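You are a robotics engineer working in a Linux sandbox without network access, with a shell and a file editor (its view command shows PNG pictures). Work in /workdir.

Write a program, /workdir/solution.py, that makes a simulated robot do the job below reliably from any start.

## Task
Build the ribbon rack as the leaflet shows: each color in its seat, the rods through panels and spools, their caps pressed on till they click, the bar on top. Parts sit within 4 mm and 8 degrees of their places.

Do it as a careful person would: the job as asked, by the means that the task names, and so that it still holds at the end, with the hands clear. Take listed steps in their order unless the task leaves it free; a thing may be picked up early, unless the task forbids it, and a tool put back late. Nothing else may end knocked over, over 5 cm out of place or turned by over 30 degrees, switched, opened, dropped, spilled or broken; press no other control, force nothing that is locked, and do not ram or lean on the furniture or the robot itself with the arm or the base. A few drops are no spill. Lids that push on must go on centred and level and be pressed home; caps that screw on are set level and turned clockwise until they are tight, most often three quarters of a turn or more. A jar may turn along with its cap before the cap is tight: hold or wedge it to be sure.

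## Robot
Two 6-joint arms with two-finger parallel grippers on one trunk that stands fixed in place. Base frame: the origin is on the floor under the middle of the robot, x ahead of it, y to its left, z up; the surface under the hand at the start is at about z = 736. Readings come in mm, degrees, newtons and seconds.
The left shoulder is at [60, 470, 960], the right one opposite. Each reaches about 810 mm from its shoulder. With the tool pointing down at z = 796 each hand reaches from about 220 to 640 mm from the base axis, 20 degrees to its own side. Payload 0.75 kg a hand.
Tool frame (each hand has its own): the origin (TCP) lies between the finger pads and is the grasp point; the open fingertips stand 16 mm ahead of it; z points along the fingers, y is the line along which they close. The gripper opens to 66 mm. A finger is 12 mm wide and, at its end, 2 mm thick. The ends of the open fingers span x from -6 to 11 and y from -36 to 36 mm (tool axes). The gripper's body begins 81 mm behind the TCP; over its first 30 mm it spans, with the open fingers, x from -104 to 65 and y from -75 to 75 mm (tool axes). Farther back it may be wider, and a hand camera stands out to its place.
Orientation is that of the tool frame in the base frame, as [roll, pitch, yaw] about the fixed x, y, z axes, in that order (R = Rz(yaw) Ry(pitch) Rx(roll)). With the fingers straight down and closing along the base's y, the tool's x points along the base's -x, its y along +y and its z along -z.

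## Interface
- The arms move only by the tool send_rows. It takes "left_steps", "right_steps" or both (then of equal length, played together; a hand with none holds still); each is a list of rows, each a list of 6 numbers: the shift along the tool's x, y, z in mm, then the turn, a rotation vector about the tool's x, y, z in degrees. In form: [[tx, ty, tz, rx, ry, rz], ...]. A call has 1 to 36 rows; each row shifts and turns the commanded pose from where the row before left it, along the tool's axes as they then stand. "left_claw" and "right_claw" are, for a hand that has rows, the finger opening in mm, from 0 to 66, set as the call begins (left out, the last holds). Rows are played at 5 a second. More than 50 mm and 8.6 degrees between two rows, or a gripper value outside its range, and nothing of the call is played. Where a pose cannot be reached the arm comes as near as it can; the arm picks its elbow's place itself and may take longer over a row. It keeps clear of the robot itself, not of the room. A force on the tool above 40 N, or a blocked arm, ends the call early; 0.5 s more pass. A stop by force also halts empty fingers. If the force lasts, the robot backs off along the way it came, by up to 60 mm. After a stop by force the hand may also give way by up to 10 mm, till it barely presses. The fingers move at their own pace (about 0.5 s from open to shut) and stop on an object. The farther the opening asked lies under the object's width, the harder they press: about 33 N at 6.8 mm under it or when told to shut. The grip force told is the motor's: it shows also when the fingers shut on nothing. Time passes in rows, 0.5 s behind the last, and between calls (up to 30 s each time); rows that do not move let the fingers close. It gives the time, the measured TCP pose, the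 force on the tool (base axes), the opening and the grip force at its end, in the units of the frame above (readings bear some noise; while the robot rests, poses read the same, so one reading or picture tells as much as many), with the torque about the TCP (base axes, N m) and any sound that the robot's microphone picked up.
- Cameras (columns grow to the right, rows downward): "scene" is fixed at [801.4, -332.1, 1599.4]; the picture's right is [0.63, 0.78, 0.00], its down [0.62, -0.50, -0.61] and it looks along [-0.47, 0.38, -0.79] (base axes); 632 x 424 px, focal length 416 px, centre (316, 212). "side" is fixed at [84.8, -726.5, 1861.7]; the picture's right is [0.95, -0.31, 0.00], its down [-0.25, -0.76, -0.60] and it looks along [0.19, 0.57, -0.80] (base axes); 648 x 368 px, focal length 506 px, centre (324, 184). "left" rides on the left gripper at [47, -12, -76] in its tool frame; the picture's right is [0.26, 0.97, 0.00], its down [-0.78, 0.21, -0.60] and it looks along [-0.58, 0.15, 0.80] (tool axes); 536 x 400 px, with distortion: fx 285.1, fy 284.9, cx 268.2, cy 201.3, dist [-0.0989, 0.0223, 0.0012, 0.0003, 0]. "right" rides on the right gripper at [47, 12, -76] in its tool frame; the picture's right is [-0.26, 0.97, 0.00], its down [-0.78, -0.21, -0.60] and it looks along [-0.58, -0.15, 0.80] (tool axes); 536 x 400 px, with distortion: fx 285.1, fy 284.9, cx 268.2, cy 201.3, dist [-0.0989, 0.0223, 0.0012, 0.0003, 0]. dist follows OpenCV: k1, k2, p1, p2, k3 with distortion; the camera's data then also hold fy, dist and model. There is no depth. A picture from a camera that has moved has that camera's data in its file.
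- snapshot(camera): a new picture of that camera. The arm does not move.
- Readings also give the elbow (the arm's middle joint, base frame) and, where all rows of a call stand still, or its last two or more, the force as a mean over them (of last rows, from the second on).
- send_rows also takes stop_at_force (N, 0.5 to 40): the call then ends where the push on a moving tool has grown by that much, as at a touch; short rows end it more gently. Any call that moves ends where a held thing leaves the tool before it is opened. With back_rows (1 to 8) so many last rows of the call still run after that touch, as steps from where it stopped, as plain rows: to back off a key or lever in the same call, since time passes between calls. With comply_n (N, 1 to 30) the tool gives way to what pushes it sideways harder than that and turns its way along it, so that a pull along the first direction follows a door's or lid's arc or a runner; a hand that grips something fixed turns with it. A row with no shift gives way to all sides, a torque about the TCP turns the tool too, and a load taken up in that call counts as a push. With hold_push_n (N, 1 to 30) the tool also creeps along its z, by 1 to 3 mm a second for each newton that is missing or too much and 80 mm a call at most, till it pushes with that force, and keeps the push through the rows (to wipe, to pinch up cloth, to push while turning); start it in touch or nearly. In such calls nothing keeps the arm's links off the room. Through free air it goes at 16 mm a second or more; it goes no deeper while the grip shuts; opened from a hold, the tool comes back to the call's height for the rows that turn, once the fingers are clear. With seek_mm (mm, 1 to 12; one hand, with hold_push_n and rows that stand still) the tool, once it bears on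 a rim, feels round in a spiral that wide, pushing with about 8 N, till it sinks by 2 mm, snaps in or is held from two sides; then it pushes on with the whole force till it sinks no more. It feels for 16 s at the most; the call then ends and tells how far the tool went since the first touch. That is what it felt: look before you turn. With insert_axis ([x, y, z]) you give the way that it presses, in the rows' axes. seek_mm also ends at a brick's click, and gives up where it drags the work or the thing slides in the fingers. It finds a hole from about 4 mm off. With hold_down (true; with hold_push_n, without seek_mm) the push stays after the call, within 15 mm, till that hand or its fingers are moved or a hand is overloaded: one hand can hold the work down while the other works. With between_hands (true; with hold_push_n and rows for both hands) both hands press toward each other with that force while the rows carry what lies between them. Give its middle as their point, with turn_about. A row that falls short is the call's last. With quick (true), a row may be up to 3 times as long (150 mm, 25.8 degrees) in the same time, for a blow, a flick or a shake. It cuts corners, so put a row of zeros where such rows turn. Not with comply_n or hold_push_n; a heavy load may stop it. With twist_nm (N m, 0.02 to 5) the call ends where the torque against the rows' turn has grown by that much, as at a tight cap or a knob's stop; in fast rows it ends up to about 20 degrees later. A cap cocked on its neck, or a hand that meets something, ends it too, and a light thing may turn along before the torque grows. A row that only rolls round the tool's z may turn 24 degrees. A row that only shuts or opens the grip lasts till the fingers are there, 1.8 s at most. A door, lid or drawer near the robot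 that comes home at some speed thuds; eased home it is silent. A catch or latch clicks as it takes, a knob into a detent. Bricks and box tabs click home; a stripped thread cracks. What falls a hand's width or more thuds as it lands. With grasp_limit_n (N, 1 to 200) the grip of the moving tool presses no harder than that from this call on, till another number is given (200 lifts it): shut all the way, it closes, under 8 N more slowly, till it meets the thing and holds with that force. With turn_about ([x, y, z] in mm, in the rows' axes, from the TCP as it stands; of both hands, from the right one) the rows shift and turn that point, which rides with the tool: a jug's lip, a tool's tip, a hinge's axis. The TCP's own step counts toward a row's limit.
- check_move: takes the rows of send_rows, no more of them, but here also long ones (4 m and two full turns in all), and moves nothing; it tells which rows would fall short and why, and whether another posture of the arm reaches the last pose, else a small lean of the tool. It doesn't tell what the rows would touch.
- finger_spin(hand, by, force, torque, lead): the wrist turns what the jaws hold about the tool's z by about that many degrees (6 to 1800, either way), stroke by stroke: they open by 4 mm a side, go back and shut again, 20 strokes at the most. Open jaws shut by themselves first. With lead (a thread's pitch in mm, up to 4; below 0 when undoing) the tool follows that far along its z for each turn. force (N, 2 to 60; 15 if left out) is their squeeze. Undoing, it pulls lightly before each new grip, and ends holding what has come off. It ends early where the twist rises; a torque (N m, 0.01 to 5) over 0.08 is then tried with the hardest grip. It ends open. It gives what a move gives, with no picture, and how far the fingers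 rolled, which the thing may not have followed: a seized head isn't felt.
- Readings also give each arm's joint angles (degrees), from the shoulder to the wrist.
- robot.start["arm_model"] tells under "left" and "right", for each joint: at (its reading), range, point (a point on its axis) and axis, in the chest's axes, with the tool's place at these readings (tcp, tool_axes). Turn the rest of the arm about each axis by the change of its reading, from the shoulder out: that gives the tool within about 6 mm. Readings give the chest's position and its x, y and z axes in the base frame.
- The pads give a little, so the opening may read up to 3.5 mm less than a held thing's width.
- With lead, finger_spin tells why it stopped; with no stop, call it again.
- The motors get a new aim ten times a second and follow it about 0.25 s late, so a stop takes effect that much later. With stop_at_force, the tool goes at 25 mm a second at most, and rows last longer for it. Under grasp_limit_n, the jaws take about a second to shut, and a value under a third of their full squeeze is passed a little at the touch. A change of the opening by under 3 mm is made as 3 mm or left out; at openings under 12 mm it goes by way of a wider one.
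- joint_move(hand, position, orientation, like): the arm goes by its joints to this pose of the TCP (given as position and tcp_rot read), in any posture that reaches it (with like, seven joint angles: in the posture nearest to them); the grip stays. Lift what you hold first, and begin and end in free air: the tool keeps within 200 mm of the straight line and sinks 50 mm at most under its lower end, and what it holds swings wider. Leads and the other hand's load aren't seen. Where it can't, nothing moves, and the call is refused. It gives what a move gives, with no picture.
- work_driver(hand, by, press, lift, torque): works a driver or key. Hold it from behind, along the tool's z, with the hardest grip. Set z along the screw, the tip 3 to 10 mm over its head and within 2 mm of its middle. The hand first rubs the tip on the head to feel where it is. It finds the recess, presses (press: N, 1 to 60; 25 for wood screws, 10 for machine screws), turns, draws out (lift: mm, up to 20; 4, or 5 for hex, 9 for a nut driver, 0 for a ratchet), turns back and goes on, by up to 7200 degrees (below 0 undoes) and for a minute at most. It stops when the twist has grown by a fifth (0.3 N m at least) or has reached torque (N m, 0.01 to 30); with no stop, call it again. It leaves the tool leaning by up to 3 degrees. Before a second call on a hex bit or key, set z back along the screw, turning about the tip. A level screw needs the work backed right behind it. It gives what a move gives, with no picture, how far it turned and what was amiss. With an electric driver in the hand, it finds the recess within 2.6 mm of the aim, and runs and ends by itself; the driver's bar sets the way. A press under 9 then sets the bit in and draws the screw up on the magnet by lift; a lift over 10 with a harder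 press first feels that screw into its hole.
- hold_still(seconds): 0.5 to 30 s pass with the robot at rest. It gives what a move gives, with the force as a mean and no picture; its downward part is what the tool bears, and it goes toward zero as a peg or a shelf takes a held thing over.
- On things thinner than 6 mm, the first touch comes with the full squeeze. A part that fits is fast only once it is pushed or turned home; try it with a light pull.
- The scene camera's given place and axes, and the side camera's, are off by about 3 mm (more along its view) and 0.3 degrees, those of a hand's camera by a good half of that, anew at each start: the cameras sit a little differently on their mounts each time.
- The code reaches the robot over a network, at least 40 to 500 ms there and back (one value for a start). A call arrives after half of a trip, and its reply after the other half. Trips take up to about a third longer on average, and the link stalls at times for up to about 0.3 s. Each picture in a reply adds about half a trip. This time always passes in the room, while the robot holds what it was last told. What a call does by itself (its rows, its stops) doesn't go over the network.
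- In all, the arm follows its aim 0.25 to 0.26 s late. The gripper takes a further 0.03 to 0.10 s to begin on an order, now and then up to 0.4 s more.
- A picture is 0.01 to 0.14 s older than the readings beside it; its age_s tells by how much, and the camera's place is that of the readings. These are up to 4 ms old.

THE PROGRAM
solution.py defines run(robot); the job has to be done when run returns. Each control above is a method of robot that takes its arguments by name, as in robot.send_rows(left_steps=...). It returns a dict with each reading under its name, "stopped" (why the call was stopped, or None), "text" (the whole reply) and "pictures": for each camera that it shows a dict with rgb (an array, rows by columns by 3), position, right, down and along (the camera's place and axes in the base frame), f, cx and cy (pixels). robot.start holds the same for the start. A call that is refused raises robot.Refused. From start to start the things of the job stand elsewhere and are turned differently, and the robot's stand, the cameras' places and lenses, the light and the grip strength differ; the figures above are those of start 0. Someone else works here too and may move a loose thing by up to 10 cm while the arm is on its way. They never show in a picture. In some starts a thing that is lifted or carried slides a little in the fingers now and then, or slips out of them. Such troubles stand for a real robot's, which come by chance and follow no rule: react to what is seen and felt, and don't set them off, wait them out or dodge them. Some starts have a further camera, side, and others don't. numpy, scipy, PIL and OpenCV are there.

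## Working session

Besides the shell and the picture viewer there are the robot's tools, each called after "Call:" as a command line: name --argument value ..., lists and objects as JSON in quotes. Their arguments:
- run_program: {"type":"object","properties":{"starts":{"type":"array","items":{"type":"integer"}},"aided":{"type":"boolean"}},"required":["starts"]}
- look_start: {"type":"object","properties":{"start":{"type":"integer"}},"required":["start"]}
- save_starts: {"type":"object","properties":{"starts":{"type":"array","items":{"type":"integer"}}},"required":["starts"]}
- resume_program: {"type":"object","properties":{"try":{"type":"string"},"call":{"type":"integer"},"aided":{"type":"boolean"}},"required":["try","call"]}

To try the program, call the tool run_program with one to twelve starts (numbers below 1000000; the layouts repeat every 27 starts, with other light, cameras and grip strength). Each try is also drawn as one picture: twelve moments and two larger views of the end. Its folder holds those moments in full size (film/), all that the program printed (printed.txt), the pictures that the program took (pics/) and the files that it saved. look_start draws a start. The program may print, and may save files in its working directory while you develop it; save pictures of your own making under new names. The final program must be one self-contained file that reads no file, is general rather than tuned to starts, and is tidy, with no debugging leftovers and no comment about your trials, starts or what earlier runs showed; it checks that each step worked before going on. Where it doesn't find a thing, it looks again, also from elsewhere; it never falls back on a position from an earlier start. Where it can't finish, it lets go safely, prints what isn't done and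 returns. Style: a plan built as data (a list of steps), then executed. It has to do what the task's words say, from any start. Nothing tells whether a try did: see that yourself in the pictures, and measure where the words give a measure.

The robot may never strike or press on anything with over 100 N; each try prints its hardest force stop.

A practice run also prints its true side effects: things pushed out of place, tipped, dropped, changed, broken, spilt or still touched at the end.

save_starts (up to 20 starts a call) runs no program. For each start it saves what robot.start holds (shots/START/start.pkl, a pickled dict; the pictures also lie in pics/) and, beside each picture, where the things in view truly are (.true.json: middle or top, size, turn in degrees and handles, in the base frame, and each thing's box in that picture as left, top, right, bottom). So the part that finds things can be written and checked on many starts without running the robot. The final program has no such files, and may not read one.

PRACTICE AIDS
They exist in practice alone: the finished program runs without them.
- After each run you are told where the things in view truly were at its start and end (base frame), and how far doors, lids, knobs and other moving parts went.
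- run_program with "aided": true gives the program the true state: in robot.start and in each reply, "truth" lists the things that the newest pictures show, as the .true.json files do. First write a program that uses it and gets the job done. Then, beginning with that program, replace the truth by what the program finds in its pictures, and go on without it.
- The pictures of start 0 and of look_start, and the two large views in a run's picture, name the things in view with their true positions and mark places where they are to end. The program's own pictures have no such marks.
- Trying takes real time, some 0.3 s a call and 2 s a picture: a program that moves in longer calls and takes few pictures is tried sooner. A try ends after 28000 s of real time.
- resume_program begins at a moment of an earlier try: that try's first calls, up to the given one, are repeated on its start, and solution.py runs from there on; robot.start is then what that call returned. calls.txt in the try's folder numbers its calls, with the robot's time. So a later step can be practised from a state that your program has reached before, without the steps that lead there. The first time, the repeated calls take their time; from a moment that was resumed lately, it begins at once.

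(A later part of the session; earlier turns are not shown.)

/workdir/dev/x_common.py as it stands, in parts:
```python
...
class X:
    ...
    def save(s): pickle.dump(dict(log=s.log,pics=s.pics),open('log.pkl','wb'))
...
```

Call:
run_program --starts '[188,189,190,191,192,193,194,195,196,197,198,199]'

```text
start 188: the program ran to its end; ended at 918 s after 522 calls; force stops 0; side effects: none; picture: runs/079_start188/film.png
truly, at the start (base frame, mm): oak rack base middle [485.0, -38.0, 766.0], turned -80.0 degrees; red ribbon spool middle [281.0, 136.0, 779.0], turned 177.0 degrees; orange ribbon spool middle [308.0, -124.0, 779.0], turned 174.0 degrees; yellow ribbon spool middle [286.0, 240.0, 779.0], turned 177.0 degrees; green ribbon spool middle [318.0, -21.0, 779.0], turned 174.0 degrees; blue ribbon spool middle [297.0, -228.0, 779.0], turned 174.0 degrees; purple ribbon spool middle [279.0, 84.0, 779.0], turned 177.0 degrees; pink ribbon spool middle [302.0, -176.0, 779.0], turned 174.0 degrees; teal ribbon spool middle [288.0, 292.0, 779.0], turned 177.0 degrees; brown ribbon spool middle [313.0, -72.0, 779.0], turned 174.0 degrees; black ribbon spool middle [284.0, 188.0, 779.0], turned 177.0 degrees; white end panel middle [498.0, -202.0, 802.0], turned -75.0 degrees; white end panel middle [511.0, -250.0, 802.0], turned -75.0 degrees; wooden rod middle [477.0, 235.0, 770.0], turned -155.0 degrees; wooden rod middle [524.0, 257.0, 770.0], turned -155.0 degrees; oak tie bar middle [588.0, -18.0, 759.0], turned -88.0 degrees
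truly, at the end (base frame, mm): oak rack base middle [485.0, -38.0, 766.0], turned -80.0 degrees; red ribbon spool middle [441.0, 8.0, 791.0], turned 10.0 degrees; orange ribbon spool middle [445.0, -18.0, 791.0], turned -170.0 degrees; yellow ribbon spool middle [450.0, -44.0, 791.0], turned 10.0 degrees; green ribbon spool middle [455.0, -70.0, 791.0], turned 10.0 degrees; blue ribbon spool middle [459.0, -96.0, 791.0], turned 10.0 degrees; purple ribbon spool middle [511.0, 19.0, 791.0], turned 10.0 degrees; pink ribbon spool middle [515.0, -6.0, 791.0], turned 10.0 degrees; teal ribbon spool middle [521.0, -32.0, 791.0], turned 10.0 degrees; brown ribbon spool middle [524.0, -58.0, 791.0], turned 10.0 degrees; black ribbon spool middle [530.0, -83.0, 791.0], turned 10.0 degrees; white end panel middle [471.0, 36.0, 802.0], turned -80.0 degrees; white end panel middle [497.0, -113.0, 802.0], turned -80.0 degrees; wooden rod middle [449.0, -41.0, 790.0], turned -171.0 degrees; wooden rod middle [519.0, -28.0, 790.0], turned -170.0 degrees; oak tie bar middle [484.0, -39.0, 839.0], turned -80.0 degrees
Trouble with the first panel: something holds the right hand up
The rack is built.

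start 189: the program ran to its end; ended at 1010 s after 498 calls; force stops 0; side effects: none; picture: runs/079_start189/film.png
truly, at the start (base frame, mm): oak rack base middle [413.0, 69.0, 750.0], turned -98.0 degrees; red ribbon spool middle [322.0, 279.0, 763.0], turned -179.0 degrees; orange ribbon spool middle [342.0, -208.0, 763.0], turned -178.0 degrees; yellow ribbon spool middle [321.0, 383.0, 763.0], turned -179.0 degrees; green ribbon spool middle [339.0, -104.0, 763.0], turned -178.0 degrees; blue ribbon spool middle [345.0, -312.0, 763.0], turned -178.0 degrees; purple ribbon spool middle [322.0, 227.0, 763.0], turned -179.0 degrees; pink ribbon spool middle [344.0, -260.0, 763.0], turned -178.0 degrees; teal ribbon spool middle [320.0, 435.0, 763.0], turned -179.0 degrees; brown ribbon spool middle [341.0, -156.0, 763.0], turned -178.0 degrees; black ribbon spool middle [321.0, 331.0, 763.0], turned -179.0 degrees; white end panel middle [454.0, -156.0, 787.0], turned -70.0 degrees; white end panel middle [471.0, -203.0, 787.0], turned -70.0 degrees; wooden rod middle [460.0, 340.0, 754.0], turned -168.0 degrees; wooden rod middle [511.0, 350.0, 754.0], turned -168.0 degrees; oak tie bar middle [545.0, -5.0, 743.0], turned -74.0 degrees
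truly, at the end (base frame, mm): oak rack base middle [413.0, 68.0, 750.0], turned -98.0 degrees; red ribbon spool middle [384.0, 125.0, 775.0], turned 172.0 degrees; orange ribbon spool middle [382.0, 99.0, 776.0], turned -8.0 degrees; yellow ribbon spool middle [379.0, 73.0, 776.0], turned -8.0 degrees; green ribbon spool middle [374.0, 46.0, 776.0], turned -8.0 degrees; blue ribbon spool middle [371.0, 20.0, 776.0], turned -8.0 degrees; purple ribbon spool middle [457.0, 115.0, 776.0], turned 172.0 degrees; pink ribbon spool middle [452.0, 89.0, 775.0], turned -8.0 degrees; teal ribbon spool middle [450.0, 63.0, 776.0], turned -8.0 degrees; brown ribbon spool middle [446.0, 37.0, 776.0], turned -8.0 degrees; black ribbon spool middle [442.0, 11.0, 776.0], turned -8.0 degrees; white end panel middle [424.0, 142.0, 787.0], turned -98.0 degrees; white end panel middle [403.0, -7.0, 787.0], turned -98.0 degrees; wooden rod middle [379.0, 76.0, 775.0], turned 172.0 degrees; wooden rod middle [450.0, 66.0, 775.0], turned 172.0 degrees; oak tie bar middle [414.0, 67.0, 823.0], turned -98.0 degrees
The rack is built.

start 190: the program ran to its end; ended at 820 s after 419 calls; force stops 0; side effects: none; picture: runs/079_start190/film.png
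truly, at the start (base frame, mm): oak rack base middle [626.0, 129.0, 750.0], turned -125.0 degrees; red ribbon spool middle [552.0, 302.0, 763.0], turned 154.0 degrees; orange ribbon spool middle [385.0, -12.0, 763.0], turned 132.0 degrees; yellow ribbon spool middle [596.0, 396.0, 763.0], turned 154.0 degrees; green ribbon spool middle [462.0, 57.0, 763.0], turned 132.0 degrees; blue ribbon spool middle [307.0, -81.0, 763.0], turned 132.0 degrees; purple ribbon spool middle [529.0, 256.0, 763.0], turned 154.0 degrees; pink ribbon spool middle [346.0, -46.0, 763.0], turned 132.0 degrees; teal ribbon spool middle [619.0, 443.0, 763.0], turned 154.0 degrees; brown ribbon spool middle [423.0, 23.0, 763.0], turned 132.0 degrees; black ribbon spool middle [574.0, 349.0, 763.0], turned 154.0 degrees; white end panel middle [557.0, -41.0, 787.0], turned -103.0 degrees; white end panel middle [545.0, -90.0, 787.0], turned -103.0 degrees; wooden rod middle [778.0, 385.0, 754.0], turned 157.0 degrees; wooden rod middle [825.0, 365.0, 754.0], turned 157.0 degrees; oak tie bar middle [769.0, 102.0, 743.0], turned -140.0 degrees
truly, at the end (base frame, mm): oak rack base middle [621.0, 133.0, 750.0], turned -125.0 degrees; red ribbon spool middle [623.0, 196.0, 776.0], turned -35.0 degrees; orange ribbon spool middle [608.0, 175.0, 776.0], turned -35.0 degrees; yellow ribbon spool middle [593.0, 153.0, 776.0], turned -35.0 degrees; green ribbon spool middle [577.0, 131.0, 776.0], turned -35.0 degrees; blue ribbon spool middle [562.0, 110.0, 776.0], turned -35.0 degrees; purple ribbon spool middle [681.0, 155.0, 776.0], turned -35.0 degrees; pink ribbon spool middle [665.0, 133.0, 776.0], turned -35.0 degrees; teal ribbon spool middle [651.0, 111.0, 775.0], turned 145.0 degrees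; brown ribbon spool middle [636.0, 90.0, 776.0], turned -35.0 degrees; black ribbon spool middle [620.0, 70.0, 775.0], turned -36.0 degrees; white end panel middle [665.0, 194.0, 787.0], turned -126.0 degrees; white end panel middle [577.0, 72.0, 787.0], turned -125.0 degrees; wooden rod middle [778.0, 385.0, 754.0], turned 157.0 degrees; wooden rod middle [825.0, 365.0, 754.0], turned 157.0 degrees; oak tie bar middle [769.0, 102.0, 743.0], turned -140.0 degrees
Trouble with the first rod: the first rod is out of reach
Trouble with the first rod: the first rod is out of reach
Trouble with the first rod: the first rod is out of reach
Trouble with the first rod: the first rod is out of reach
Trouble with the first rod: the first rod is out of reach
Trouble with the first rod: the first rod is out of reach
Trouble with the first rod: the first rod is out of reach
Trouble with the first rod: the first rod is out of reach
Giving up: the first rod is not in its place after 8 attempts. Not in place: first rod, second rod, first cap, second cap, bar

start 191: the program ran to its end; ended at 890 s after 484 calls; force stops 0; side effects: none; picture: runs/079_start191/film.png
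truly, at the start (base frame, mm): oak rack base middle [515.0, -17.0, 756.0], turned -85.0 degrees; red ribbon spool middle [350.0, 103.0, 769.0], turned -170.0 degrees; orange ribbon spool middle [386.0, -244.0, 769.0], turned 172.0 degrees; yellow ribbon spool middle [332.0, 206.0, 769.0], turned -170.0 degrees; green ribbon spool middle [400.0, -141.0, 769.0], turned 172.0 degrees; blue ribbon spool middle [372.0, -347.0, 769.0], turned 172.0 degrees; purple ribbon spool middle [359.0, 52.0, 769.0], turned -170.0 degrees; pink ribbon spool middle [379.0, -296.0, 769.0], turned 172.0 degrees; teal ribbon spool middle [323.0, 257.0, 769.0], turned -170.0 degrees; brown ribbon spool middle [393.0, -193.0, 769.0], turned 172.0 degrees; black ribbon spool middle [341.0, 155.0, 769.0], turned -170.0 degrees; white end panel middle [534.0, -181.0, 792.0], turned -92.0 degrees; white end panel middle [532.0, -231.0, 792.0], turned -92.0 degrees; wooden rod middle [502.0, 255.0, 760.0], turned -170.0 degrees; wooden rod middle [554.0, 263.0, 760.0], turned -170.0 degrees; oak tie bar middle [640.0, -64.0, 749.0], turned -102.0 degrees
truly, at the end (base frame, mm): oak rack base middle [515.0, -17.0, 756.0], turned -85.0 degrees; red ribbon spool middle [475.0, 33.0, 782.0], turned -175.0 degrees; orange ribbon spool middle [476.0, 7.0, 781.0], turned 5.0 degrees; yellow ribbon spool middle [478.0, -20.0, 781.0], turned 5.0 degrees; green ribbon spool middle [482.0, -46.0, 781.0], turned 5.0 degrees; blue ribbon spool middle [484.0, -72.0, 781.0], turned 5.0 degrees; purple ribbon spool middle [546.0, 38.0, 781.0], turned 5.0 degrees; pink ribbon spool middle [548.0, 13.0, 782.0], turned 5.0 degrees; teal ribbon spool middle [551.0, -14.0, 781.0], turned 5.0 degrees;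 brown ribbon spool middle [553.0, -39.0, 782.0], turned 5.0 degrees; black ribbon spool middle [556.0, -65.0, 781.0], turned 5.0 degrees; white end panel middle [508.0, 58.0, 792.0], turned -85.0 degrees; white end panel middle [522.0, -92.0, 792.0], turned -85.0 degrees; wooden rod middle [479.0, -16.0, 780.0], turned -175.0 degrees; wooden rod middle [549.0, -9.0, 780.0], turned 5.0 degrees; oak tie bar middle [515.0, -16.0, 829.0], turned -85.0 degrees
The rack is built.

start 192: the program ran to its end; ended at 1092 s after 532 calls; force stops 0; side effects: none; picture: runs/079_start192/film.png
truly, at the start (base frame, mm): oak rack base middle [381.0, 440.0, 752.0], turned -81.0 degrees; red ribbon spool middle [256.0, 329.0, 765.0], turned -169.0 degrees; orange ribbon spool middle [327.0, 46.0, 765.0], turned 176.0 degrees; yellow ribbon spool middle [236.0, 431.0, 765.0], turned -169.0 degrees; green ribbon spool middle [334.0, 149.0, 765.0], turned 176.0 degrees; blue ribbon spool middle [320.0, -58.0, 765.0], turned 176.0 degrees; purple ribbon spool middle [266.0, 278.0, 765.0], turned -169.0 degrees; pink ribbon spool middle [323.0, -6.0, 765.0], turned 176.0 degrees; teal ribbon spool middle [226.0, 482.0, 765.0], turned -169.0 degrees; brown ribbon spool middle [330.0, 97.0, 765.0], turned 176.0 degrees; black ribbon spool middle [246.0, 380.0, 765.0], turned -169.0 degrees; white end panel middle [534.0, 63.0, 788.0], turned -107.0 degrees; white end panel middle [520.0, 15.0, 788.0], turned -107.0 degrees; wooden rod middle [489.0, 472.0, 756.0], turned -176.0 degrees; wooden rod middle [541.0, 476.0, 756.0], turned -176.0 degrees; oak tie bar middle [498.0, 232.0, 745.0], turned -85.0 degrees
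truly, at the end (base frame, mm): oak rack base middle [440.0, 203.0, 752.0], turned -86.0 degrees; red ribbon spool middle [400.0, 252.0, 777.0], turned 4.0 degrees; orange ribbon spool middle [402.0, 227.0, 777.0], turned -176.0 degrees; yellow ribbon spool middle [403.0, 201.0, 777.0], turned 4.0 degrees; green ribbon spool middle [405.0, 175.0, 777.0], turned -176.0 degrees; blue ribbon spool middle [409.0, 148.0, 777.0], turned -176.0 degrees; purple ribbon spool middle [473.0, 258.0, 777.0], turned 4.0 degrees; pink ribbon spool middle [475.0, 231.0, 777.0], turned 4.0 degrees; teal ribbon spool middle [475.0, 206.0, 777.0], turned -176.0 degrees; brown ribbon spool middle [479.0, 180.0, 777.0], turned -176.0 degrees; black ribbon spool middle [479.0, 154.0, 777.0], turned -176.0 degrees; white end panel middle [434.0, 278.0, 788.0], turned -86.0 degrees; white end panel middle [445.0, 127.0, 788.0], turned -86.0 degrees; wooden rod middle [404.0, 204.0, 776.0], turned -176.0 degrees; wooden rod middle [476.0, 209.0, 776.0], turned -176.0 degrees; oak tie bar middle [439.0, 203.0, 825.0], turned -86.0 degrees
The rack is built.

start 193: the program ran to its end; ended at 1011 s after 501 calls; force stops 0; side effects: none; picture: runs/079_start193/film.png
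truly, at the start (base frame, mm): oak rack base middle [459.0, 25.0, 757.0], turned 117.0 degrees; red ribbon spool middle [289.0, 170.0, 770.0], turned -175.0 degrees; orange ribbon spool middle [339.0, -244.0, 770.0], turned -168.0 degrees; yellow ribbon spool middle [280.0, 274.0, 770.0], turned -175.0 degrees; green ribbon spool middle [318.0, -143.0, 770.0], turned -168.0 degrees; blue ribbon spool middle [361.0, -346.0, 770.0], turned -168.0 degrees; purple ribbon spool middle [293.0, 118.0, 770.0], turned -175.0 degrees; pink ribbon spool middle [350.0, -295.0, 770.0], turned -168.0 degrees; teal ribbon spool middle [276.0, 325.0, 770.0], turned -175.0 degrees; brown ribbon spool middle [328.0, -194.0, 770.0], turned -168.0 degrees; black ribbon spool middle [284.0, 222.0, 770.0], turned -175.0 degrees; white end panel middle [543.0, -212.0, 794.0], turned -112.0 degrees; white end panel middle [524.0, -258.0, 794.0], turned -112.0 degrees; wooden rod middle [426.0, 287.0, 761.0], turned -171.0 degrees; wooden rod middle [477.0, 295.0, 761.0], turned -171.0 degrees; oak tie bar middle [593.0, 72.0, 750.0], turned -80.0 degrees
truly, at the end (base frame, mm): oak rack base middle [460.0, 23.0, 757.0], turned 117.0 degrees; red ribbon spool middle [405.0, 54.0, 783.0], turned -154.0 degrees; orange ribbon spool middle [417.0, 31.0, 783.0], turned 26.0 degrees; yellow ribbon spool middle [428.0, 6.0, 783.0], turned 27.0 degrees; green ribbon spool middle [441.0, -16.0, 783.0], turned 27.0 degrees; blue ribbon spool middle [451.0, -40.0, 783.0], turned 27.0 degrees; purple ribbon spool middle [468.0, 86.0, 782.0], turned -153.0 degrees; pink ribbon spool middle [481.0, 63.0, 782.0], turned 26.0 degrees; teal ribbon spool middle [493.0, 39.0, 782.0], turned 27.0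 degrees; brown ribbon spool middle [505.0, 16.0, 783.0], turned 27.0 degrees; black ribbon spool middle [517.0, -8.0, 783.0], turned 27.0 degrees; white end panel middle [427.0, 90.0, 794.0], turned -63.0 degrees; white end panel middle [495.0, -44.0, 794.0], turned -63.0 degrees; wooden rod middle [427.0, 11.0, 782.0], turned -154.0 degrees; wooden rod middle [492.0, 43.0, 782.0], turned -153.0 degrees; oak tie bar middle [461.0, 22.0, 830.0], turned -63.0 degrees
The rack is built.

start 194: the program ran to its end; ended at 1237 s after 545 calls; force stops 0; side effects: none; picture: runs/079_start194/film.png
truly, at the start (base frame, mm): oak rack base middle [462.0, 98.0, 750.0], turned -76.0 degrees; red ribbon spool middle [318.0, 116.0, 763.0], turned -170.0 degrees; orange ribbon spool middle [335.0, -140.0, 763.0], turned -169.0 degrees; yellow ribbon spool middle [300.0, 219.0, 763.0], turned -170.0 degrees; green ribbon spool middle [315.0, -38.0, 763.0], turned -169.0 degrees; blue ribbon spool middle [355.0, -242.0, 763.0], turned -169.0 degrees; purple ribbon spool middle [328.0, 65.0, 763.0], turned -170.0 degrees; pink ribbon spool middle [345.0, -191.0, 763.0], turned -169.0 degrees; teal ribbon spool middle [291.0, 270.0, 763.0], turned -170.0 degrees; brown ribbon spool middle [325.0, -89.0, 763.0], turned -169.0 degrees; black ribbon spool middle [309.0, 167.0, 763.0], turned -170.0 degrees; white end panel middle [491.0, -120.0, 786.0], turned -59.0 degrees; white end panel middle [517.0, -163.0, 786.0], turned -59.0 degrees; wooden rod middle [522.0, 369.0, 754.0], turned -163.0 degrees; wooden rod middle [572.0, 384.0, 754.0], turned -163.0 degrees; oak tie bar middle [589.0, 151.0, 743.0], turned -79.0 degrees
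truly, at the end (base frame, mm): oak rack base middle [463.0, 98.0, 750.0], turned -76.0 degrees; red ribbon spool middle [415.0, 141.0, 776.0], turned 14.0 degrees; orange ribbon spool middle [421.0, 115.0, 776.0], turned 14.0 degrees; yellow ribbon spool middle [429.0, 89.0, 775.0], turned 14.0 degrees; green ribbon spool middle [434.0, 63.0, 775.0], turned -166.0 degrees; blue ribbon spool middle [440.0, 39.0, 776.0], turned 14.0 degrees; purple ribbon spool middle [486.0, 158.0, 775.0], turned 14.0 degrees; pink ribbon spool middle [492.0, 133.0, 775.0], turned 14.0 degrees; teal ribbon spool middle [498.0, 107.0, 775.0], turned 14.0 degrees; brown ribbon spool middle [504.0, 81.0, 775.0], turned -166.0 degrees; black ribbon spool middle [511.0, 56.0, 775.0], turned 14.0 degrees; white end panel middle [445.0, 171.0, 786.0], turned -76.0 degrees; white end panel middle [481.0, 25.0, 786.0], turned -76.0 degrees; wooden rod middle [428.0, 93.0, 775.0], turned -166.0 degrees; wooden rod middle [497.0, 111.0, 775.0], turned -167.0 degrees; oak tie bar middle [463.0, 98.0, 823.0], turned -76.0 degrees
The rack is built.

start 195: the program ran to its end; ended at 914 s after 517 calls; force stops 0; side effects: none; picture: runs/079_start195/film.png
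truly, at the start (base frame, mm): oak rack base middle [468.0, 133.0, 757.0], turned -72.0 degrees; red ribbon spool middle [407.0, 343.0, 770.0], turned -180.0 degrees; orange ribbon spool middle [345.0, -43.0, 770.0], turned -170.0 degrees; yellow ribbon spool middle [407.0, 447.0, 770.0], turned -180.0 degrees; green ribbon spool middle [327.0, 59.0, 770.0], turned -170.0 degrees; blue ribbon spool middle [363.0, -146.0, 770.0], turned -170.0 degrees; purple ribbon spool middle [408.0, 291.0, 770.0], turned -180.0 degrees; pink ribbon spool middle [354.0, -95.0, 770.0], turned -170.0 degrees; teal ribbon spool middle [406.0, 499.0, 770.0], turned -180.0 degrees; brown ribbon spool middle [336.0, 8.0, 770.0], turned -170.0 degrees; black ribbon spool middle [407.0, 395.0, 770.0], turned -180.0 degrees; white end panel middle [565.0, -45.0, 794.0], turned -78.0 degrees; white end panel middle [576.0, -93.0, 794.0], turned -78.0 degrees; wooden rod middle [494.0, 402.0, 761.0], turned -165.0 degrees; wooden rod middle [545.0, 415.0, 761.0], turned -165.0 degrees; oak tie bar middle [596.0, 215.0, 750.0], turned -82.0 degrees
truly, at the end (base frame, mm): oak rack base middle [470.0, 131.0, 757.0], turned -72.0 degrees; red ribbon spool middle [418.0, 169.0, 783.0], turned -162.0 degrees; orange ribbon spool middle [427.0, 145.0, 783.0], turned 18.0 degrees; yellow ribbon spool middle [436.0, 119.0, 783.0], turned 18.0 degrees; green ribbon spool middle [445.0, 95.0, 782.0], turned 18.0 degrees; blue ribbon spool middle [452.0, 70.0, 783.0], turned 19.0 degrees; purple ribbon spool middle [487.0, 191.0, 782.0], turned -162.0 degrees; pink ribbon spool middle [495.0, 167.0, 782.0], turned -162.0 degrees; teal ribbon spool middle [505.0, 142.0, 782.0], turned 18.0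 degrees; brown ribbon spool middle [513.0, 118.0, 783.0], turned 18.0 degrees; black ribbon spool middle [520.0, 92.0, 783.0], turned 18.0 degrees; white end panel middle [446.0, 202.0, 794.0], turned 108.0 degrees; white end panel middle [494.0, 59.0, 794.0], turned -72.0 degrees; wooden rod middle [434.0, 123.0, 782.0], turned -162.0 degrees; wooden rod middle [503.0, 146.0, 782.0], turned -161.0 degrees; oak tie bar middle [470.0, 130.0, 830.0], turned -72.0 degrees
Trouble with the bar: the bar does not go in
The rack is built.

start 196: the program ran to its end; ended at 1044 s after 484 calls; force stops 0; side effects: none; picture: runs/079_start196/film.png
truly, at the start (base frame, mm): oak rack base middle [439.0, 207.0, 750.0], turned -86.0 degrees; red ribbon spool middle [318.0, 385.0, 763.0], turned -165.0 degrees; orange ribbon spool middle [330.0, -52.0, 763.0], turned -165.0 degrees; yellow ribbon spool middle [291.0, 486.0, 763.0], turned -165.0 degrees; green ribbon spool middle [303.0, 48.0, 763.0], turned -165.0 degrees; blue ribbon spool middle [356.0, -153.0, 763.0], turned -165.0 degrees; purple ribbon spool middle [331.0, 335.0, 763.0], turned -165.0 degrees; pink ribbon spool middle [343.0, -103.0, 763.0], turned -165.0 degrees; teal ribbon spool middle [278.0, 536.0, 763.0], turned -165.0 degrees; brown ribbon spool middle [316.0, -2.0, 763.0], turned -165.0 degrees; black ribbon spool middle [305.0, 436.0, 763.0], turned -165.0 degrees; white end panel middle [499.0, -4.0, 786.0], turned -87.0 degrees; white end panel middle [502.0, -54.0, 786.0], turned -87.0 degrees; wooden rod middle [493.0, 465.0, 754.0], turned -162.0 degrees; wooden rod middle [543.0, 481.0, 754.0], turned -162.0 degrees; oak tie bar middle [619.0, 178.0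, 743.0], turned -67.0 degrees
truly, at the end (base frame, mm): oak rack base middle [439.0, 206.0, 750.0], turned -86.0 degrees; red ribbon spool middle [398.0, 255.0, 775.0], turned 4.0 degrees; orange ribbon spool middle [401.0, 229.0, 775.0], turned -176.0 degrees; yellow ribbon spool middle [402.0, 204.0, 775.0], turned 4.0 degrees; green ribbon spool middle [404.0, 177.0, 775.0], turned -176.0 degrees; blue ribbon spool middle [407.0, 151.0, 775.0], turned 4.0 degrees; purple ribbon spool middle [471.0, 261.0, 775.0], turned -175.0 degrees; pink ribbon spool middle [472.0, 235.0, 775.0], turned -176.0 degrees; teal ribbon spool middle [474.0, 209.0, 775.0], turned -176.0 degrees; brown ribbon spool middle [476.0, 182.0, 775.0], turned -176.0 degrees; black ribbon spool middle [478.0, 157.0, 775.0], turned 4.0 degrees; white end panel middle [433.0, 281.0, 786.0], turned 94.0 degrees; white end panel middle [444.0, 131.0, 786.0], turned -86.0 degrees; wooden rod middle [401.0, 207.0, 774.0], turned -176.0 degrees; wooden rod middle [473.0, 213.0, 774.0], turned -176.0 degrees; oak tie bar middle [439.0, 205.0, 823.0], turned -86.0 degrees
The rack is built.

start 197: the program ran to its end; ended at 1110 s after 574 calls; force stops 0; side effects: none; picture: runs/079_start197/film.png
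truly, at the start (base frame, mm): oak rack base middle [428.0, 153.0, 756.0], turned -81.0 degrees; red ribbon spool middle [284.0, 170.0, 769.0], turned -180.0 degrees; orange ribbon spool middle [308.0, -207.0, 769.0], turned -171.0 degrees; yellow ribbon spool middle [283.0, 274.0, 769.0], turned -180.0 degrees; green ribbon spool middle [291.0, -104.0, 769.0], turned -171.0 degrees; blue ribbon spool middle [325.0, -309.0, 769.0], turned -171.0 degrees; purple ribbon spool middle [284.0, 118.0, 769.0], turned -180.0 degrees; pink ribbon spool middle [317.0, -258.0, 769.0], turned -171.0 degrees; teal ribbon spool middle [283.0, 326.0, 769.0], turned -180.0 degrees; brown ribbon spool middle [300.0, -155.0, 769.0], turned -171.0 degrees; black ribbon spool middle [283.0, 222.0, 769.0], turned -180.0 degrees; white end panel middle [452.0, -77.0, 793.0], turned -80.0 degrees; white end panel middle [461.0, -127.0, 793.0], turned -80.0 degrees; wooden rod middle [517.0, 337.0, 760.0], turned -174.0 degrees; wooden rod middle [568.0, 342.0, 760.0], turned -174.0 degrees; oak tie bar middle [590.0, -48.0, 749.0], turned 97.0 degrees
truly, at the end (base frame, mm): oak rack base middle [428.0, 153.0, 756.0], turned -81.0 degrees; red ribbon spool middle [383.0, 199.0, 782.0], turned -171.0 degrees; orange ribbon spool middle [388.0, 172.0, 782.0], turned 9.0 degrees; yellow ribbon spool middle [393.0, 146.0, 782.0], turned -171.0 degrees; green ribbon spool middle [397.0, 121.0, 782.0], turned 9.0 degrees; blue ribbon spool middle [401.0, 96.0, 782.0], turned 9.0 degrees; purple ribbon spool middle [455.0, 210.0, 782.0], turned -171.0 degrees; pink ribbon spool middle [460.0, 184.0, 782.0], turned -171.0 degrees; teal ribbon spool middle [464.0, 158.0, 782.0], turned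 9.0 degrees; brown ribbon spool middle [467.0, 132.0, 782.0], turned 9.0 degrees; black ribbon spool middle [472.0, 106.0, 782.0], turned -171.0 degrees; white end panel middle [415.0, 227.0, 793.0], turned -81.0 degrees; white end panel middle [440.0, 78.0, 793.0], turned -81.0 degrees; wooden rod middle [391.0, 151.0, 781.0], turned -171.0 degrees; wooden rod middle [462.0, 162.0, 781.0], turned -170.0 degrees; oak tie bar middle [428.0, 152.0, 829.0], turned 99.0 degrees
The rack is built.

start 198: the program ran to its end; ended at 1332 s after 622 calls; force stops 0; side effects: none; picture: runs/079_start198/film.png
truly, at the start (base frame, mm): oak rack base middle [464.0, 89.0, 763.0], turned -80.0 degrees; red ribbon spool middle [285.0, 232.0, 776.0], turned -176.0 degrees; orange ribbon spool middle [386.0, -181.0, 776.0], turned -168.0 degrees; yellow ribbon spool middle [277.0, 336.0, 776.0], turned -176.0 degrees; green ribbon spool middle [365.0, -79.0, 776.0], turned -168.0 degrees; blue ribbon spool middle [406.0, -282.0, 776.0], turned -168.0 degrees; purple ribbon spool middle [289.0, 180.0, 776.0], turned -176.0 degrees; pink ribbon spool middle [396.0, -232.0, 776.0], turned -168.0 degrees; teal ribbon spool middle [273.0, 388.0, 776.0], turned -176.0 degrees; brown ribbon spool middle [375.0, -130.0, 776.0], turned -168.0 degrees; black ribbon spool middle [281.0, 284.0, 776.0], turned -176.0 degrees; white end panel middle [502.0, -165.0, 800.0], turned -47.0 degrees; white end panel middle [537.0, -201.0, 800.0], turned -47.0 degrees; wooden rod middle [458.0, 353.0, 767.0], turned 152.0 degrees; wooden rod middle [504.0, 329.0, 767.0], turned 152.0 degrees; oak tie bar middle [613.0, 45.0, 756.0], turned 94.0 degrees
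truly, at the end (base frame, mm): oak rack base middle [464.0, 88.0, 763.0], turned -80.0 degrees; red ribbon spool middle [420.0, 133.0, 789.0], turned -170.0 degrees; orange ribbon spool middle [424.0, 107.0, 789.0], turned 10.0 degrees; yellow ribbon spool middle [430.0, 81.0, 789.0], turned 10.0 degrees; green ribbon spool middle [434.0, 55.0, 789.0], turned -170.0 degrees; blue ribbon spool middle [437.0, 30.0, 789.0], turned 10.0 degrees; purple ribbon spool middle [491.0, 146.0, 789.0], turned 10.0 degrees; pink ribbon spool middle [495.0, 119.0, 789.0], turned 10.0 degrees; teal ribbon spool middle [499.0, 94.0, 789.0], turned -170.0 degrees; brown ribbon spool middle [505.0, 69.0, 789.0], turned 10.0 degrees; black ribbon spool middle [510.0, 42.0, 788.0], turned 10.0 degrees; white end panel middle [451.0, 162.0, 800.0], turned -80.0 degrees; white end panel middle [477.0, 13.0, 800.0], turned -80.0 degrees; wooden rod middle [500.0, 98.0, 788.0], turned -170.0 degrees; wooden rod middle [428.0, 85.0, 788.0], turned -170.0 degrees; oak tie bar middle [464.0, 88.0, 836.0], turned 100.0 degrees
Trouble with the first panel: the first panel has slid in the fingers
Trouble with the first panel: the first panel has slid in the fingers
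The rack is built.

start 199: the program ran to its end; ended at 1079 s after 524 calls; force stops 0; side effects: none; picture: runs/079_start199/film.png
truly, at the start (base frame, mm): oak rack base middle [443.0, 137.0, 763.0], turned -85.0 degrees; red ribbon spool middle [320.0, 185.0, 776.0], turned -172.0 degrees; orange ribbon spool middle [374.0, -120.0, 776.0], turned -166.0 degrees; yellow ribbon spool middle [307.0, 288.0, 776.0], turned -172.0 degrees; green ribbon spool middle [349.0, -19.0, 776.0], turned -166.0 degrees; blue ribbon spool middle [399.0, -221.0, 776.0], turned -166.0 degrees; purple ribbon spool middle [327.0, 133.0, 776.0], turned -172.0 degrees; pink ribbon spool middle [386.0, -171.0, 776.0], turned -166.0 degrees; teal ribbon spool middle [300.0, 339.0, 776.0], turned -172.0 degrees; brown ribbon spool middle [361.0, -70.0, 776.0], turned -166.0 degrees; black ribbon spool middle [314.0, 236.0, 776.0], turned -172.0 degrees; white end panel middle [520.0, -120.0, 799.0], turned -80.0 degrees; white end panel middle [529.0, -169.0, 799.0], turned -80.0 degrees; wooden rod middle [469.0, 368.0, 767.0], turned -156.0 degrees; wooden rod middle [517.0, 389.0, 767.0], turned -156.0 degrees; oak tie bar middle [633.0, 130.0, 756.0], turned 93.0 degrees
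truly, at the end (base frame, mm): oak rack base middle [444.0, 136.0, 763.0], turned -86.0 degrees; red ribbon spool middle [404.0, 186.0, 788.0], turned 4.0 degrees; orange ribbon spool middle [406.0, 159.0, 788.0], turned -176.0 degrees; yellow ribbon spool middle [408.0, 133.0, 788.0], turned 5.0 degrees; green ribbon spool middle [410.0, 107.0, 788.0], turned 4.0 degrees; blue ribbon spool middle [413.0, 81.0, 788.0], turned 4.0 degrees; purple ribbon spool middle [477.0, 190.0, 788.0], turned -176.0 degrees; pink ribbon spool middle [479.0, 164.0, 788.0], turned 4.0 degrees; teal ribbon spool middle [480.0, 138.0, 788.0], turned 5.0 degrees; brown ribbon spool middle [482.0, 113.0, 788.0], turned -176.0 degrees; black ribbon spool middle [483.0, 86.0, 788.0], turned 4.0 degrees; white end panel middle [439.0, 211.0, 799.0], turned -86.0 degrees; white end panel middle [449.0, 60.0, 799.0], turned -86.0 degrees; wooden rod middle [409.0, 137.0, 787.0], turned -176.0 degrees; wooden rod middle [480.0, 142.0, 787.0], turned -176.0 degrees; oak tie bar middle [444.0, 136.0, 836.0], turned 94.0 degrees
The rack is built.
```

```bash
cd /workdir; cat > dev/check079.py <<'E'
import numpy as np
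D={
188:([485,-38,766,-80],[[441,8,791],[445,-18,791],[450,-44,791],[455,-70,791],[459,-96,791],[511,19,791],[515,-6,791],[521,-32,791],[524,-58,791],[530,-83,791],[471,36,802],[497,-113,802],[449,-41,790],[519,-28,790],[484,-39,839]]),
189:([413,68,750,-98],[[384,125,775],[382,99,776],[379,73,776],[374,46,776],[371,20,776],[457,115,776],[452,89,775],[450,63,776],[446,37,776],[442,11,776],[424,142,787],[403,-7,787],[379,76,775],[450,66,775],[414,67,823]]),
191:([515,-17,756,-85],[[475,33,782],[476,7,781],[478,-20,781],[482,-46,781],[484,-72,781],[546,38,781],[548,13,782],[551,-14,781],[553,-39,782],[556,-65,781],[508,58,792],[522,-92,792],[479,-16,780],[549,-9,780],[515,-16,829]]),
192:([440,203,752,-86],[[400,252,777],[402,227,777],[403,201,777],[405,175,777],[409,148,777],[473,258,777],[475,231,777],[475,206,777],[479,180,777],[479,154,777],[434,278,788],[445,127,788],[404,204,776],[476,209,776],[439,203,825]]),
193:([460,23,757,-63],[[405,54,783],[417,31,783],[428,6,783],[441,-16,783],[451,-40,783],[468,86,782],[481,63,782],[493,39,782],[505,16,783],[517,-8,783],[427,90,794],[495,-44,794],[427,11,782],[492,43,782],[461,22,830]]),
194:([463,98,750,-76],[[415,141,776],[421,115,776],[429,89,775],[434,63,775],[440,39,776],[486,158,775],[492,133,775],[498,107,775],[504,81,775],[511,56,775],[445,171,786],[481,25,786],[428,93,775],[497,111,775],[463,98,823]]),
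195:([470,131,757,-72],[[418,169,783],[427,145,783],[436,119,783],[445,95,782],[452,70,783],[487,191,782],[495,167,782],[505,142,782],[513,118,783],[520,92,783],[446,202,794],[494,59,794],[434,123,782],[503,146,782],[470,130,830]]),
196:([439,206,750,-86],[[398,255,775],[401,229,775],[402,204,775],[404,177,775],[407,151,775],[471,261,775],[472,235,775],[474,209,775],[476,182,775],[478,157,775],[433,281,786],[444,131,786],[401,207,774],[473,213,774],[439,205,823]]),
197:([428,153,756,-81],[[383,199,782],[388,172,782],[393,146,782],[397,121,782],[401,96,782],[455,210,782],[460,184,782],[464,158,782],[467,132,782],[472,106,782],[415,227,793],[440,78,793],[391,151,781],[462,162,781],[428,152,829]]),
198:([464,88,763,-80],[[420,133,789],[424,107,789],[430,81,789],[434,55,789],[437,30,789],[491,146,789],[495,119,789],[499,94,789],[505,69,789],[510,42,788],[451,162,800],[477,13,800],[428,85,788],[500,98,788],[464,88,836]]),
199:([444,136,763,-86],[[404,186,788],[406,159,788],[408,133,788],[410,107,788],[413,81,788],[477,190,788],[479,164,788],[480,138,788],[482,113,788],[483,86,788],[439,211,799],[449,60,799],[409,137,787],[480,142,787],[444,136,836]]),
}
want=np.array([[(i-2)*26.2,-36,25.4] for i in range(5)]+[[(i-2)*26.2,36,25.4] for i in range(5)]+[[-75.5,0,36.3],[75.5,0,36.3],[-3.2,-36,25],[-3.2,36,25],[0,0,73]])
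for s,(b,p) in D.items():
    a=np.radians(b[3]);R=np.array([[np.cos(a),-np.sin(a),0],[np.sin(a),np.cos(a),0],[0,0,1]])
    e=np.linalg.norm((np.array(p)-b[:3])@R-want,axis=1)
    print(s,'spools %.1f panels %.1f rods %.1f bar %.1f'%(e[:10].max(),e[10:12].max(),e[12:14].max(),e[14]))
E
python dev/check079.py; cat dev/endsheet.py; python dev/endsheet.py 079; ls -la v/endsheet_079.png
```

```text
188 spools 1.2 panels 1.3 rods 1.5 bar 1.4
189 spools 1.8 panels 1.1 rods 1.2 bar 1.4
191 spools 1.4 panels 0.6 rods 2.5 bar 1.0
192 spools 1.5 panels 0.9 rods 1.1 bar 1.0
193 spools 1.5 panels 1.5 rods 1.6 bar 1.4
194 spools 1.1 panels 0.5 rods 1.2 bar 0.0
195 spools 1.8 panels 1.3 rods 0.9 bar 1.0
196 spools 1.7 panels 0.9 rods 2.4 bar 1.0
197 spools 1.6 panels 1.5 rods 1.1 bar 1.0
198 spools 1.7 panels 1.0 rods 1.3 bar 0.0
199 spools 1.3 panels 0.8 rods 1.5 bar 0.0
import glob,sys
import numpy as np
from PIL import Image, ImageDraw
run=sys.argv[1]
ds=sorted(glob.glob(f'/workdir/runs/{run}_start*'))
S=400
sheet=Image.new('RGB',(S*4,S*3))
for i,d in enumerate(ds):
    im=Image.open(sorted(glob.glob(d+'/film/11_*'))[0]).convert('RGB')
    a=np.asarray(im).astype(int); h,w=a.shape[:2]
    m=(a[...,0]>1.9*a[...,2])&(a[...,1]>1.7*a[...,2])&(a[...,1]>0.75*a[...,0])&(a[...,0]>110)&(a[...,2]<0.3*a[...,0])
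    m[:,:int(w*.4)]=0; m[:,int(w*.68):]=0
    y,x=np.nonzero(m); cx,cy=(np.median(x),np.median(y)) if len(x) else (w*.56,h*.5)
    c=im.crop((int(cx-40),int(cy-45),int(cx+60),int(cy+55))).resize((S,S),Image.LANCZOS)
    ImageDraw.Draw(c).text((5,5),d[-8:],fill=(255,255,0)); sheet.paste(c,(i%4*S,i//4*S))
sheet.save('/workdir/v/endsheet_'+run+'.png')
-rw-r--r-- 1 agent agent 1520091 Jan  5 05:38 v/endsheet_079.png
```

```bash
cd /workdir; cmp solution.py dev/solution_078.py && echo "unchanged since the batch"; grep -nE "open\(|pickle|\.save|imwrite|imread|truth|note\(|np\.load|os\." solution.py; echo "--- imports"; grep -nE "^(import|from) " solution.py; echo "--- prints"; grep -n "print(" solution.py; echo "--- trial words"; grep -niE "trial|earlier run|start [0-9]|debug|todo|layout" solution.py; head -20 solution.py
```

```text
unchanged since the batch
--- imports
7:import collections
8:import contextlib
9:import copy
10:import functools
11:import itertools
13:import cv2
14:import numpy as np
15:from scipy.spatial import ConvexHull, KDTree
16:from scipy.spatial.transform import Rotation
--- prints
2060:                print(f"Trouble with the {name}: {trouble}")
2106:            print(f"Giving up: {trouble}. Not in place: " + ", ".join(name for _, name, *_ in PLAN[number:]))
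2109:        print("The rack is built.")
--- trial words
841:        trial = world.copy()
842:        trial.local[name] = rigid(trial.local[name] @ about @ from_step(start) @ inverse(about))
843:        trial.loosen(name, spread, about)
844:        self.fit(trial, trial.things(name))
845:        return self.edge_match(trial, trial.things(name))
1681:        trial = copy.copy(self)
1682:        trial.world = self.world.copy()
1683:        return trial
1687:        trial, cost = self.imagined(), 0
1688:        trial.world.put("base", "table", pose, SEATED)
1691:                cost += max(0, trial.choose_of_twins(name, seat).cost - AWKWARD)
1692:            trial.world.put(name, "base", seat.pose, SEATED)
1695:                cost += np.min(trial.putting_costs(*seat.hands, name, seat, handling.grips) + handling.grip_costs)
"""Builds the ribbon rack with two soft arms.

The cameras' pictures are matched against models of the parts; one Kalman filter holds the places of
all things together with the errors of the arms and the cameras. The job is the list PLAN at the end
of this file. Lengths are in mm, angles in radians, forces in N.
"""
import collections
import contextlib
import copy
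import functools
import itertools

import cv2
import numpy as np
from scipy.spatial import ConvexHull, KDTree
from scipy.spatial.transform import Rotation

DEG = np.pi / 180
X, Y, Z = np.eye(3)
HANDS = ("left", "right")
```

View /workdir/v/endsheet_079.png

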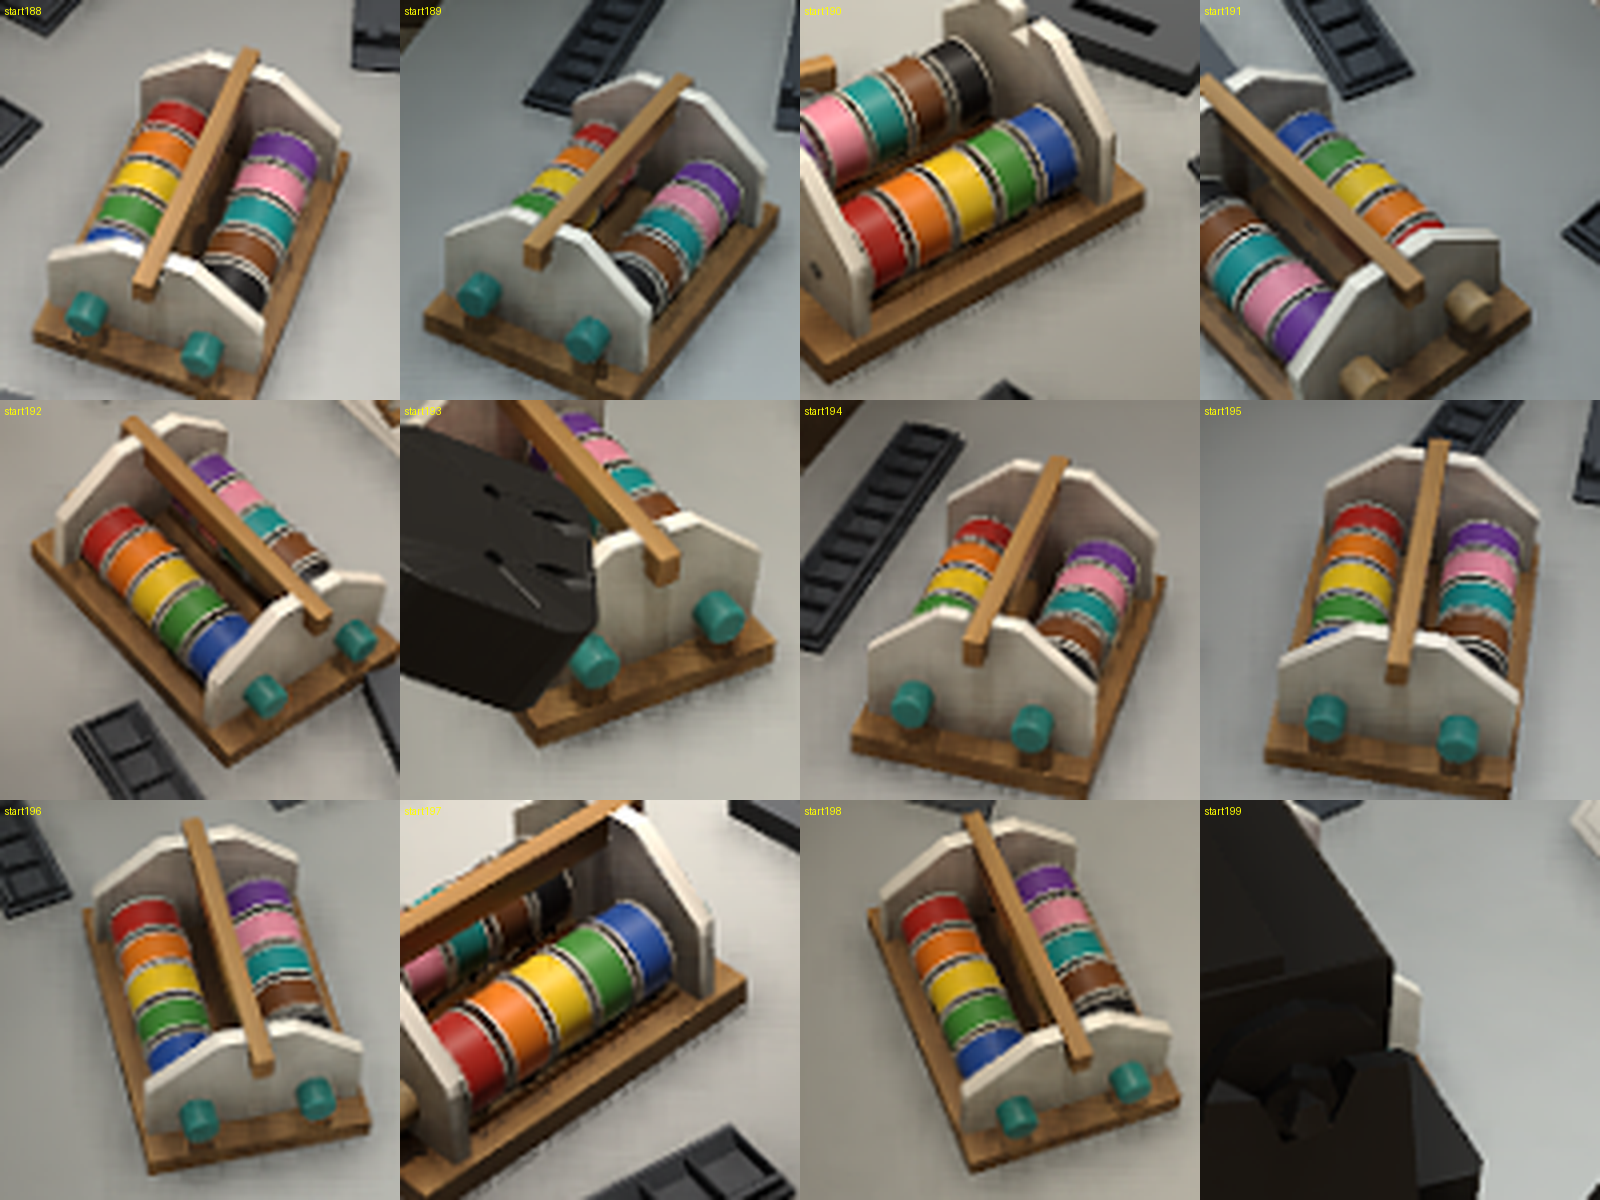

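```bash
cd /workdir; python - <<'E'
import glob,os
from PIL import Image,ImageDraw
runs=['079_start191','079_start197','079_start199','078_start177']
W,H=400,300
sheet=Image.new('RGB',(W*4,H*4))
for r,run in enumerate(runs):
    num=lambda f:int(os.path.basename(f).split('_')[0])
    fs=sorted(glob.glob(f'runs/{run}/pics/*right*.png'),key=num)
    for c,f in enumerate([fs[-7],fs[-4],fs[-2],fs[-1]]):
        im=Image.open(f).convert('RGB').resize((W,H),Image.LANCZOS)
        ImageDraw.Draw(im).text((4,4),run+' '+os.path.basename(f),fill=(255,255,0));sheet.paste(im,(c*W,r*H))
sheet.save('v/caps079.png')
E
```

```text
(no output)
```

View /workdir/v/caps079.png

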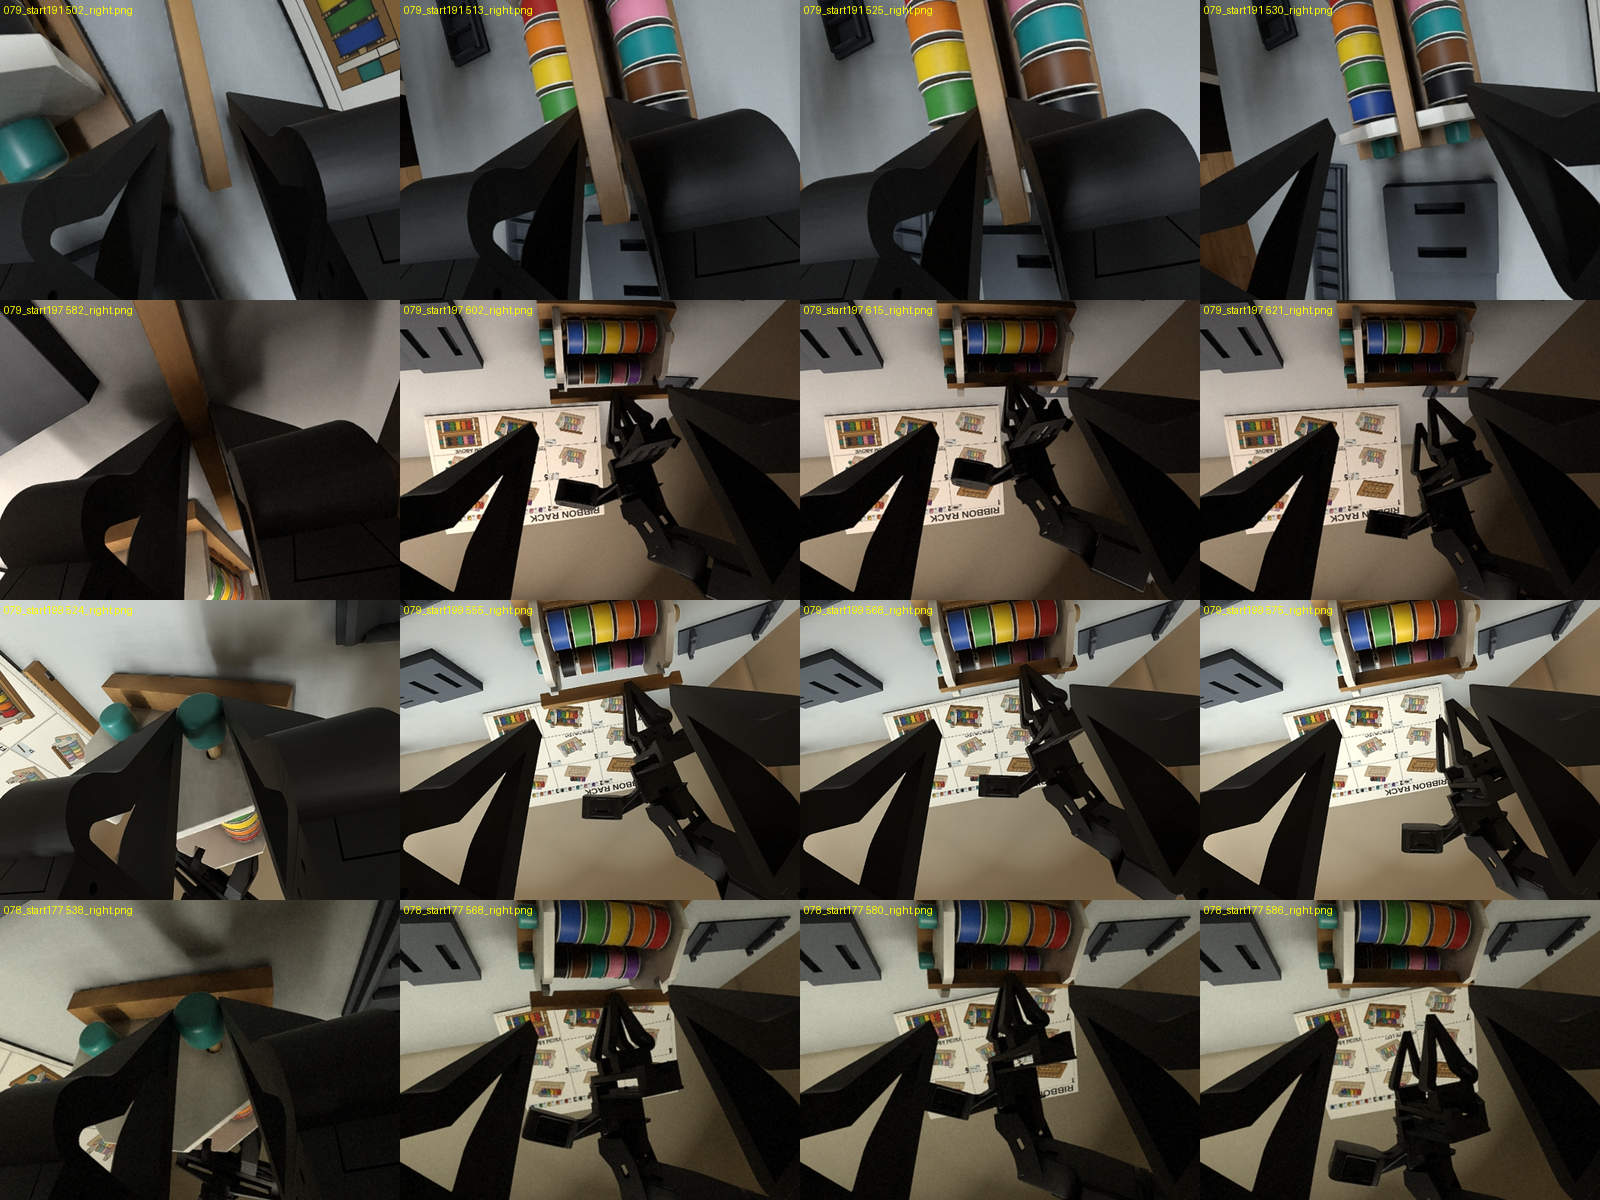

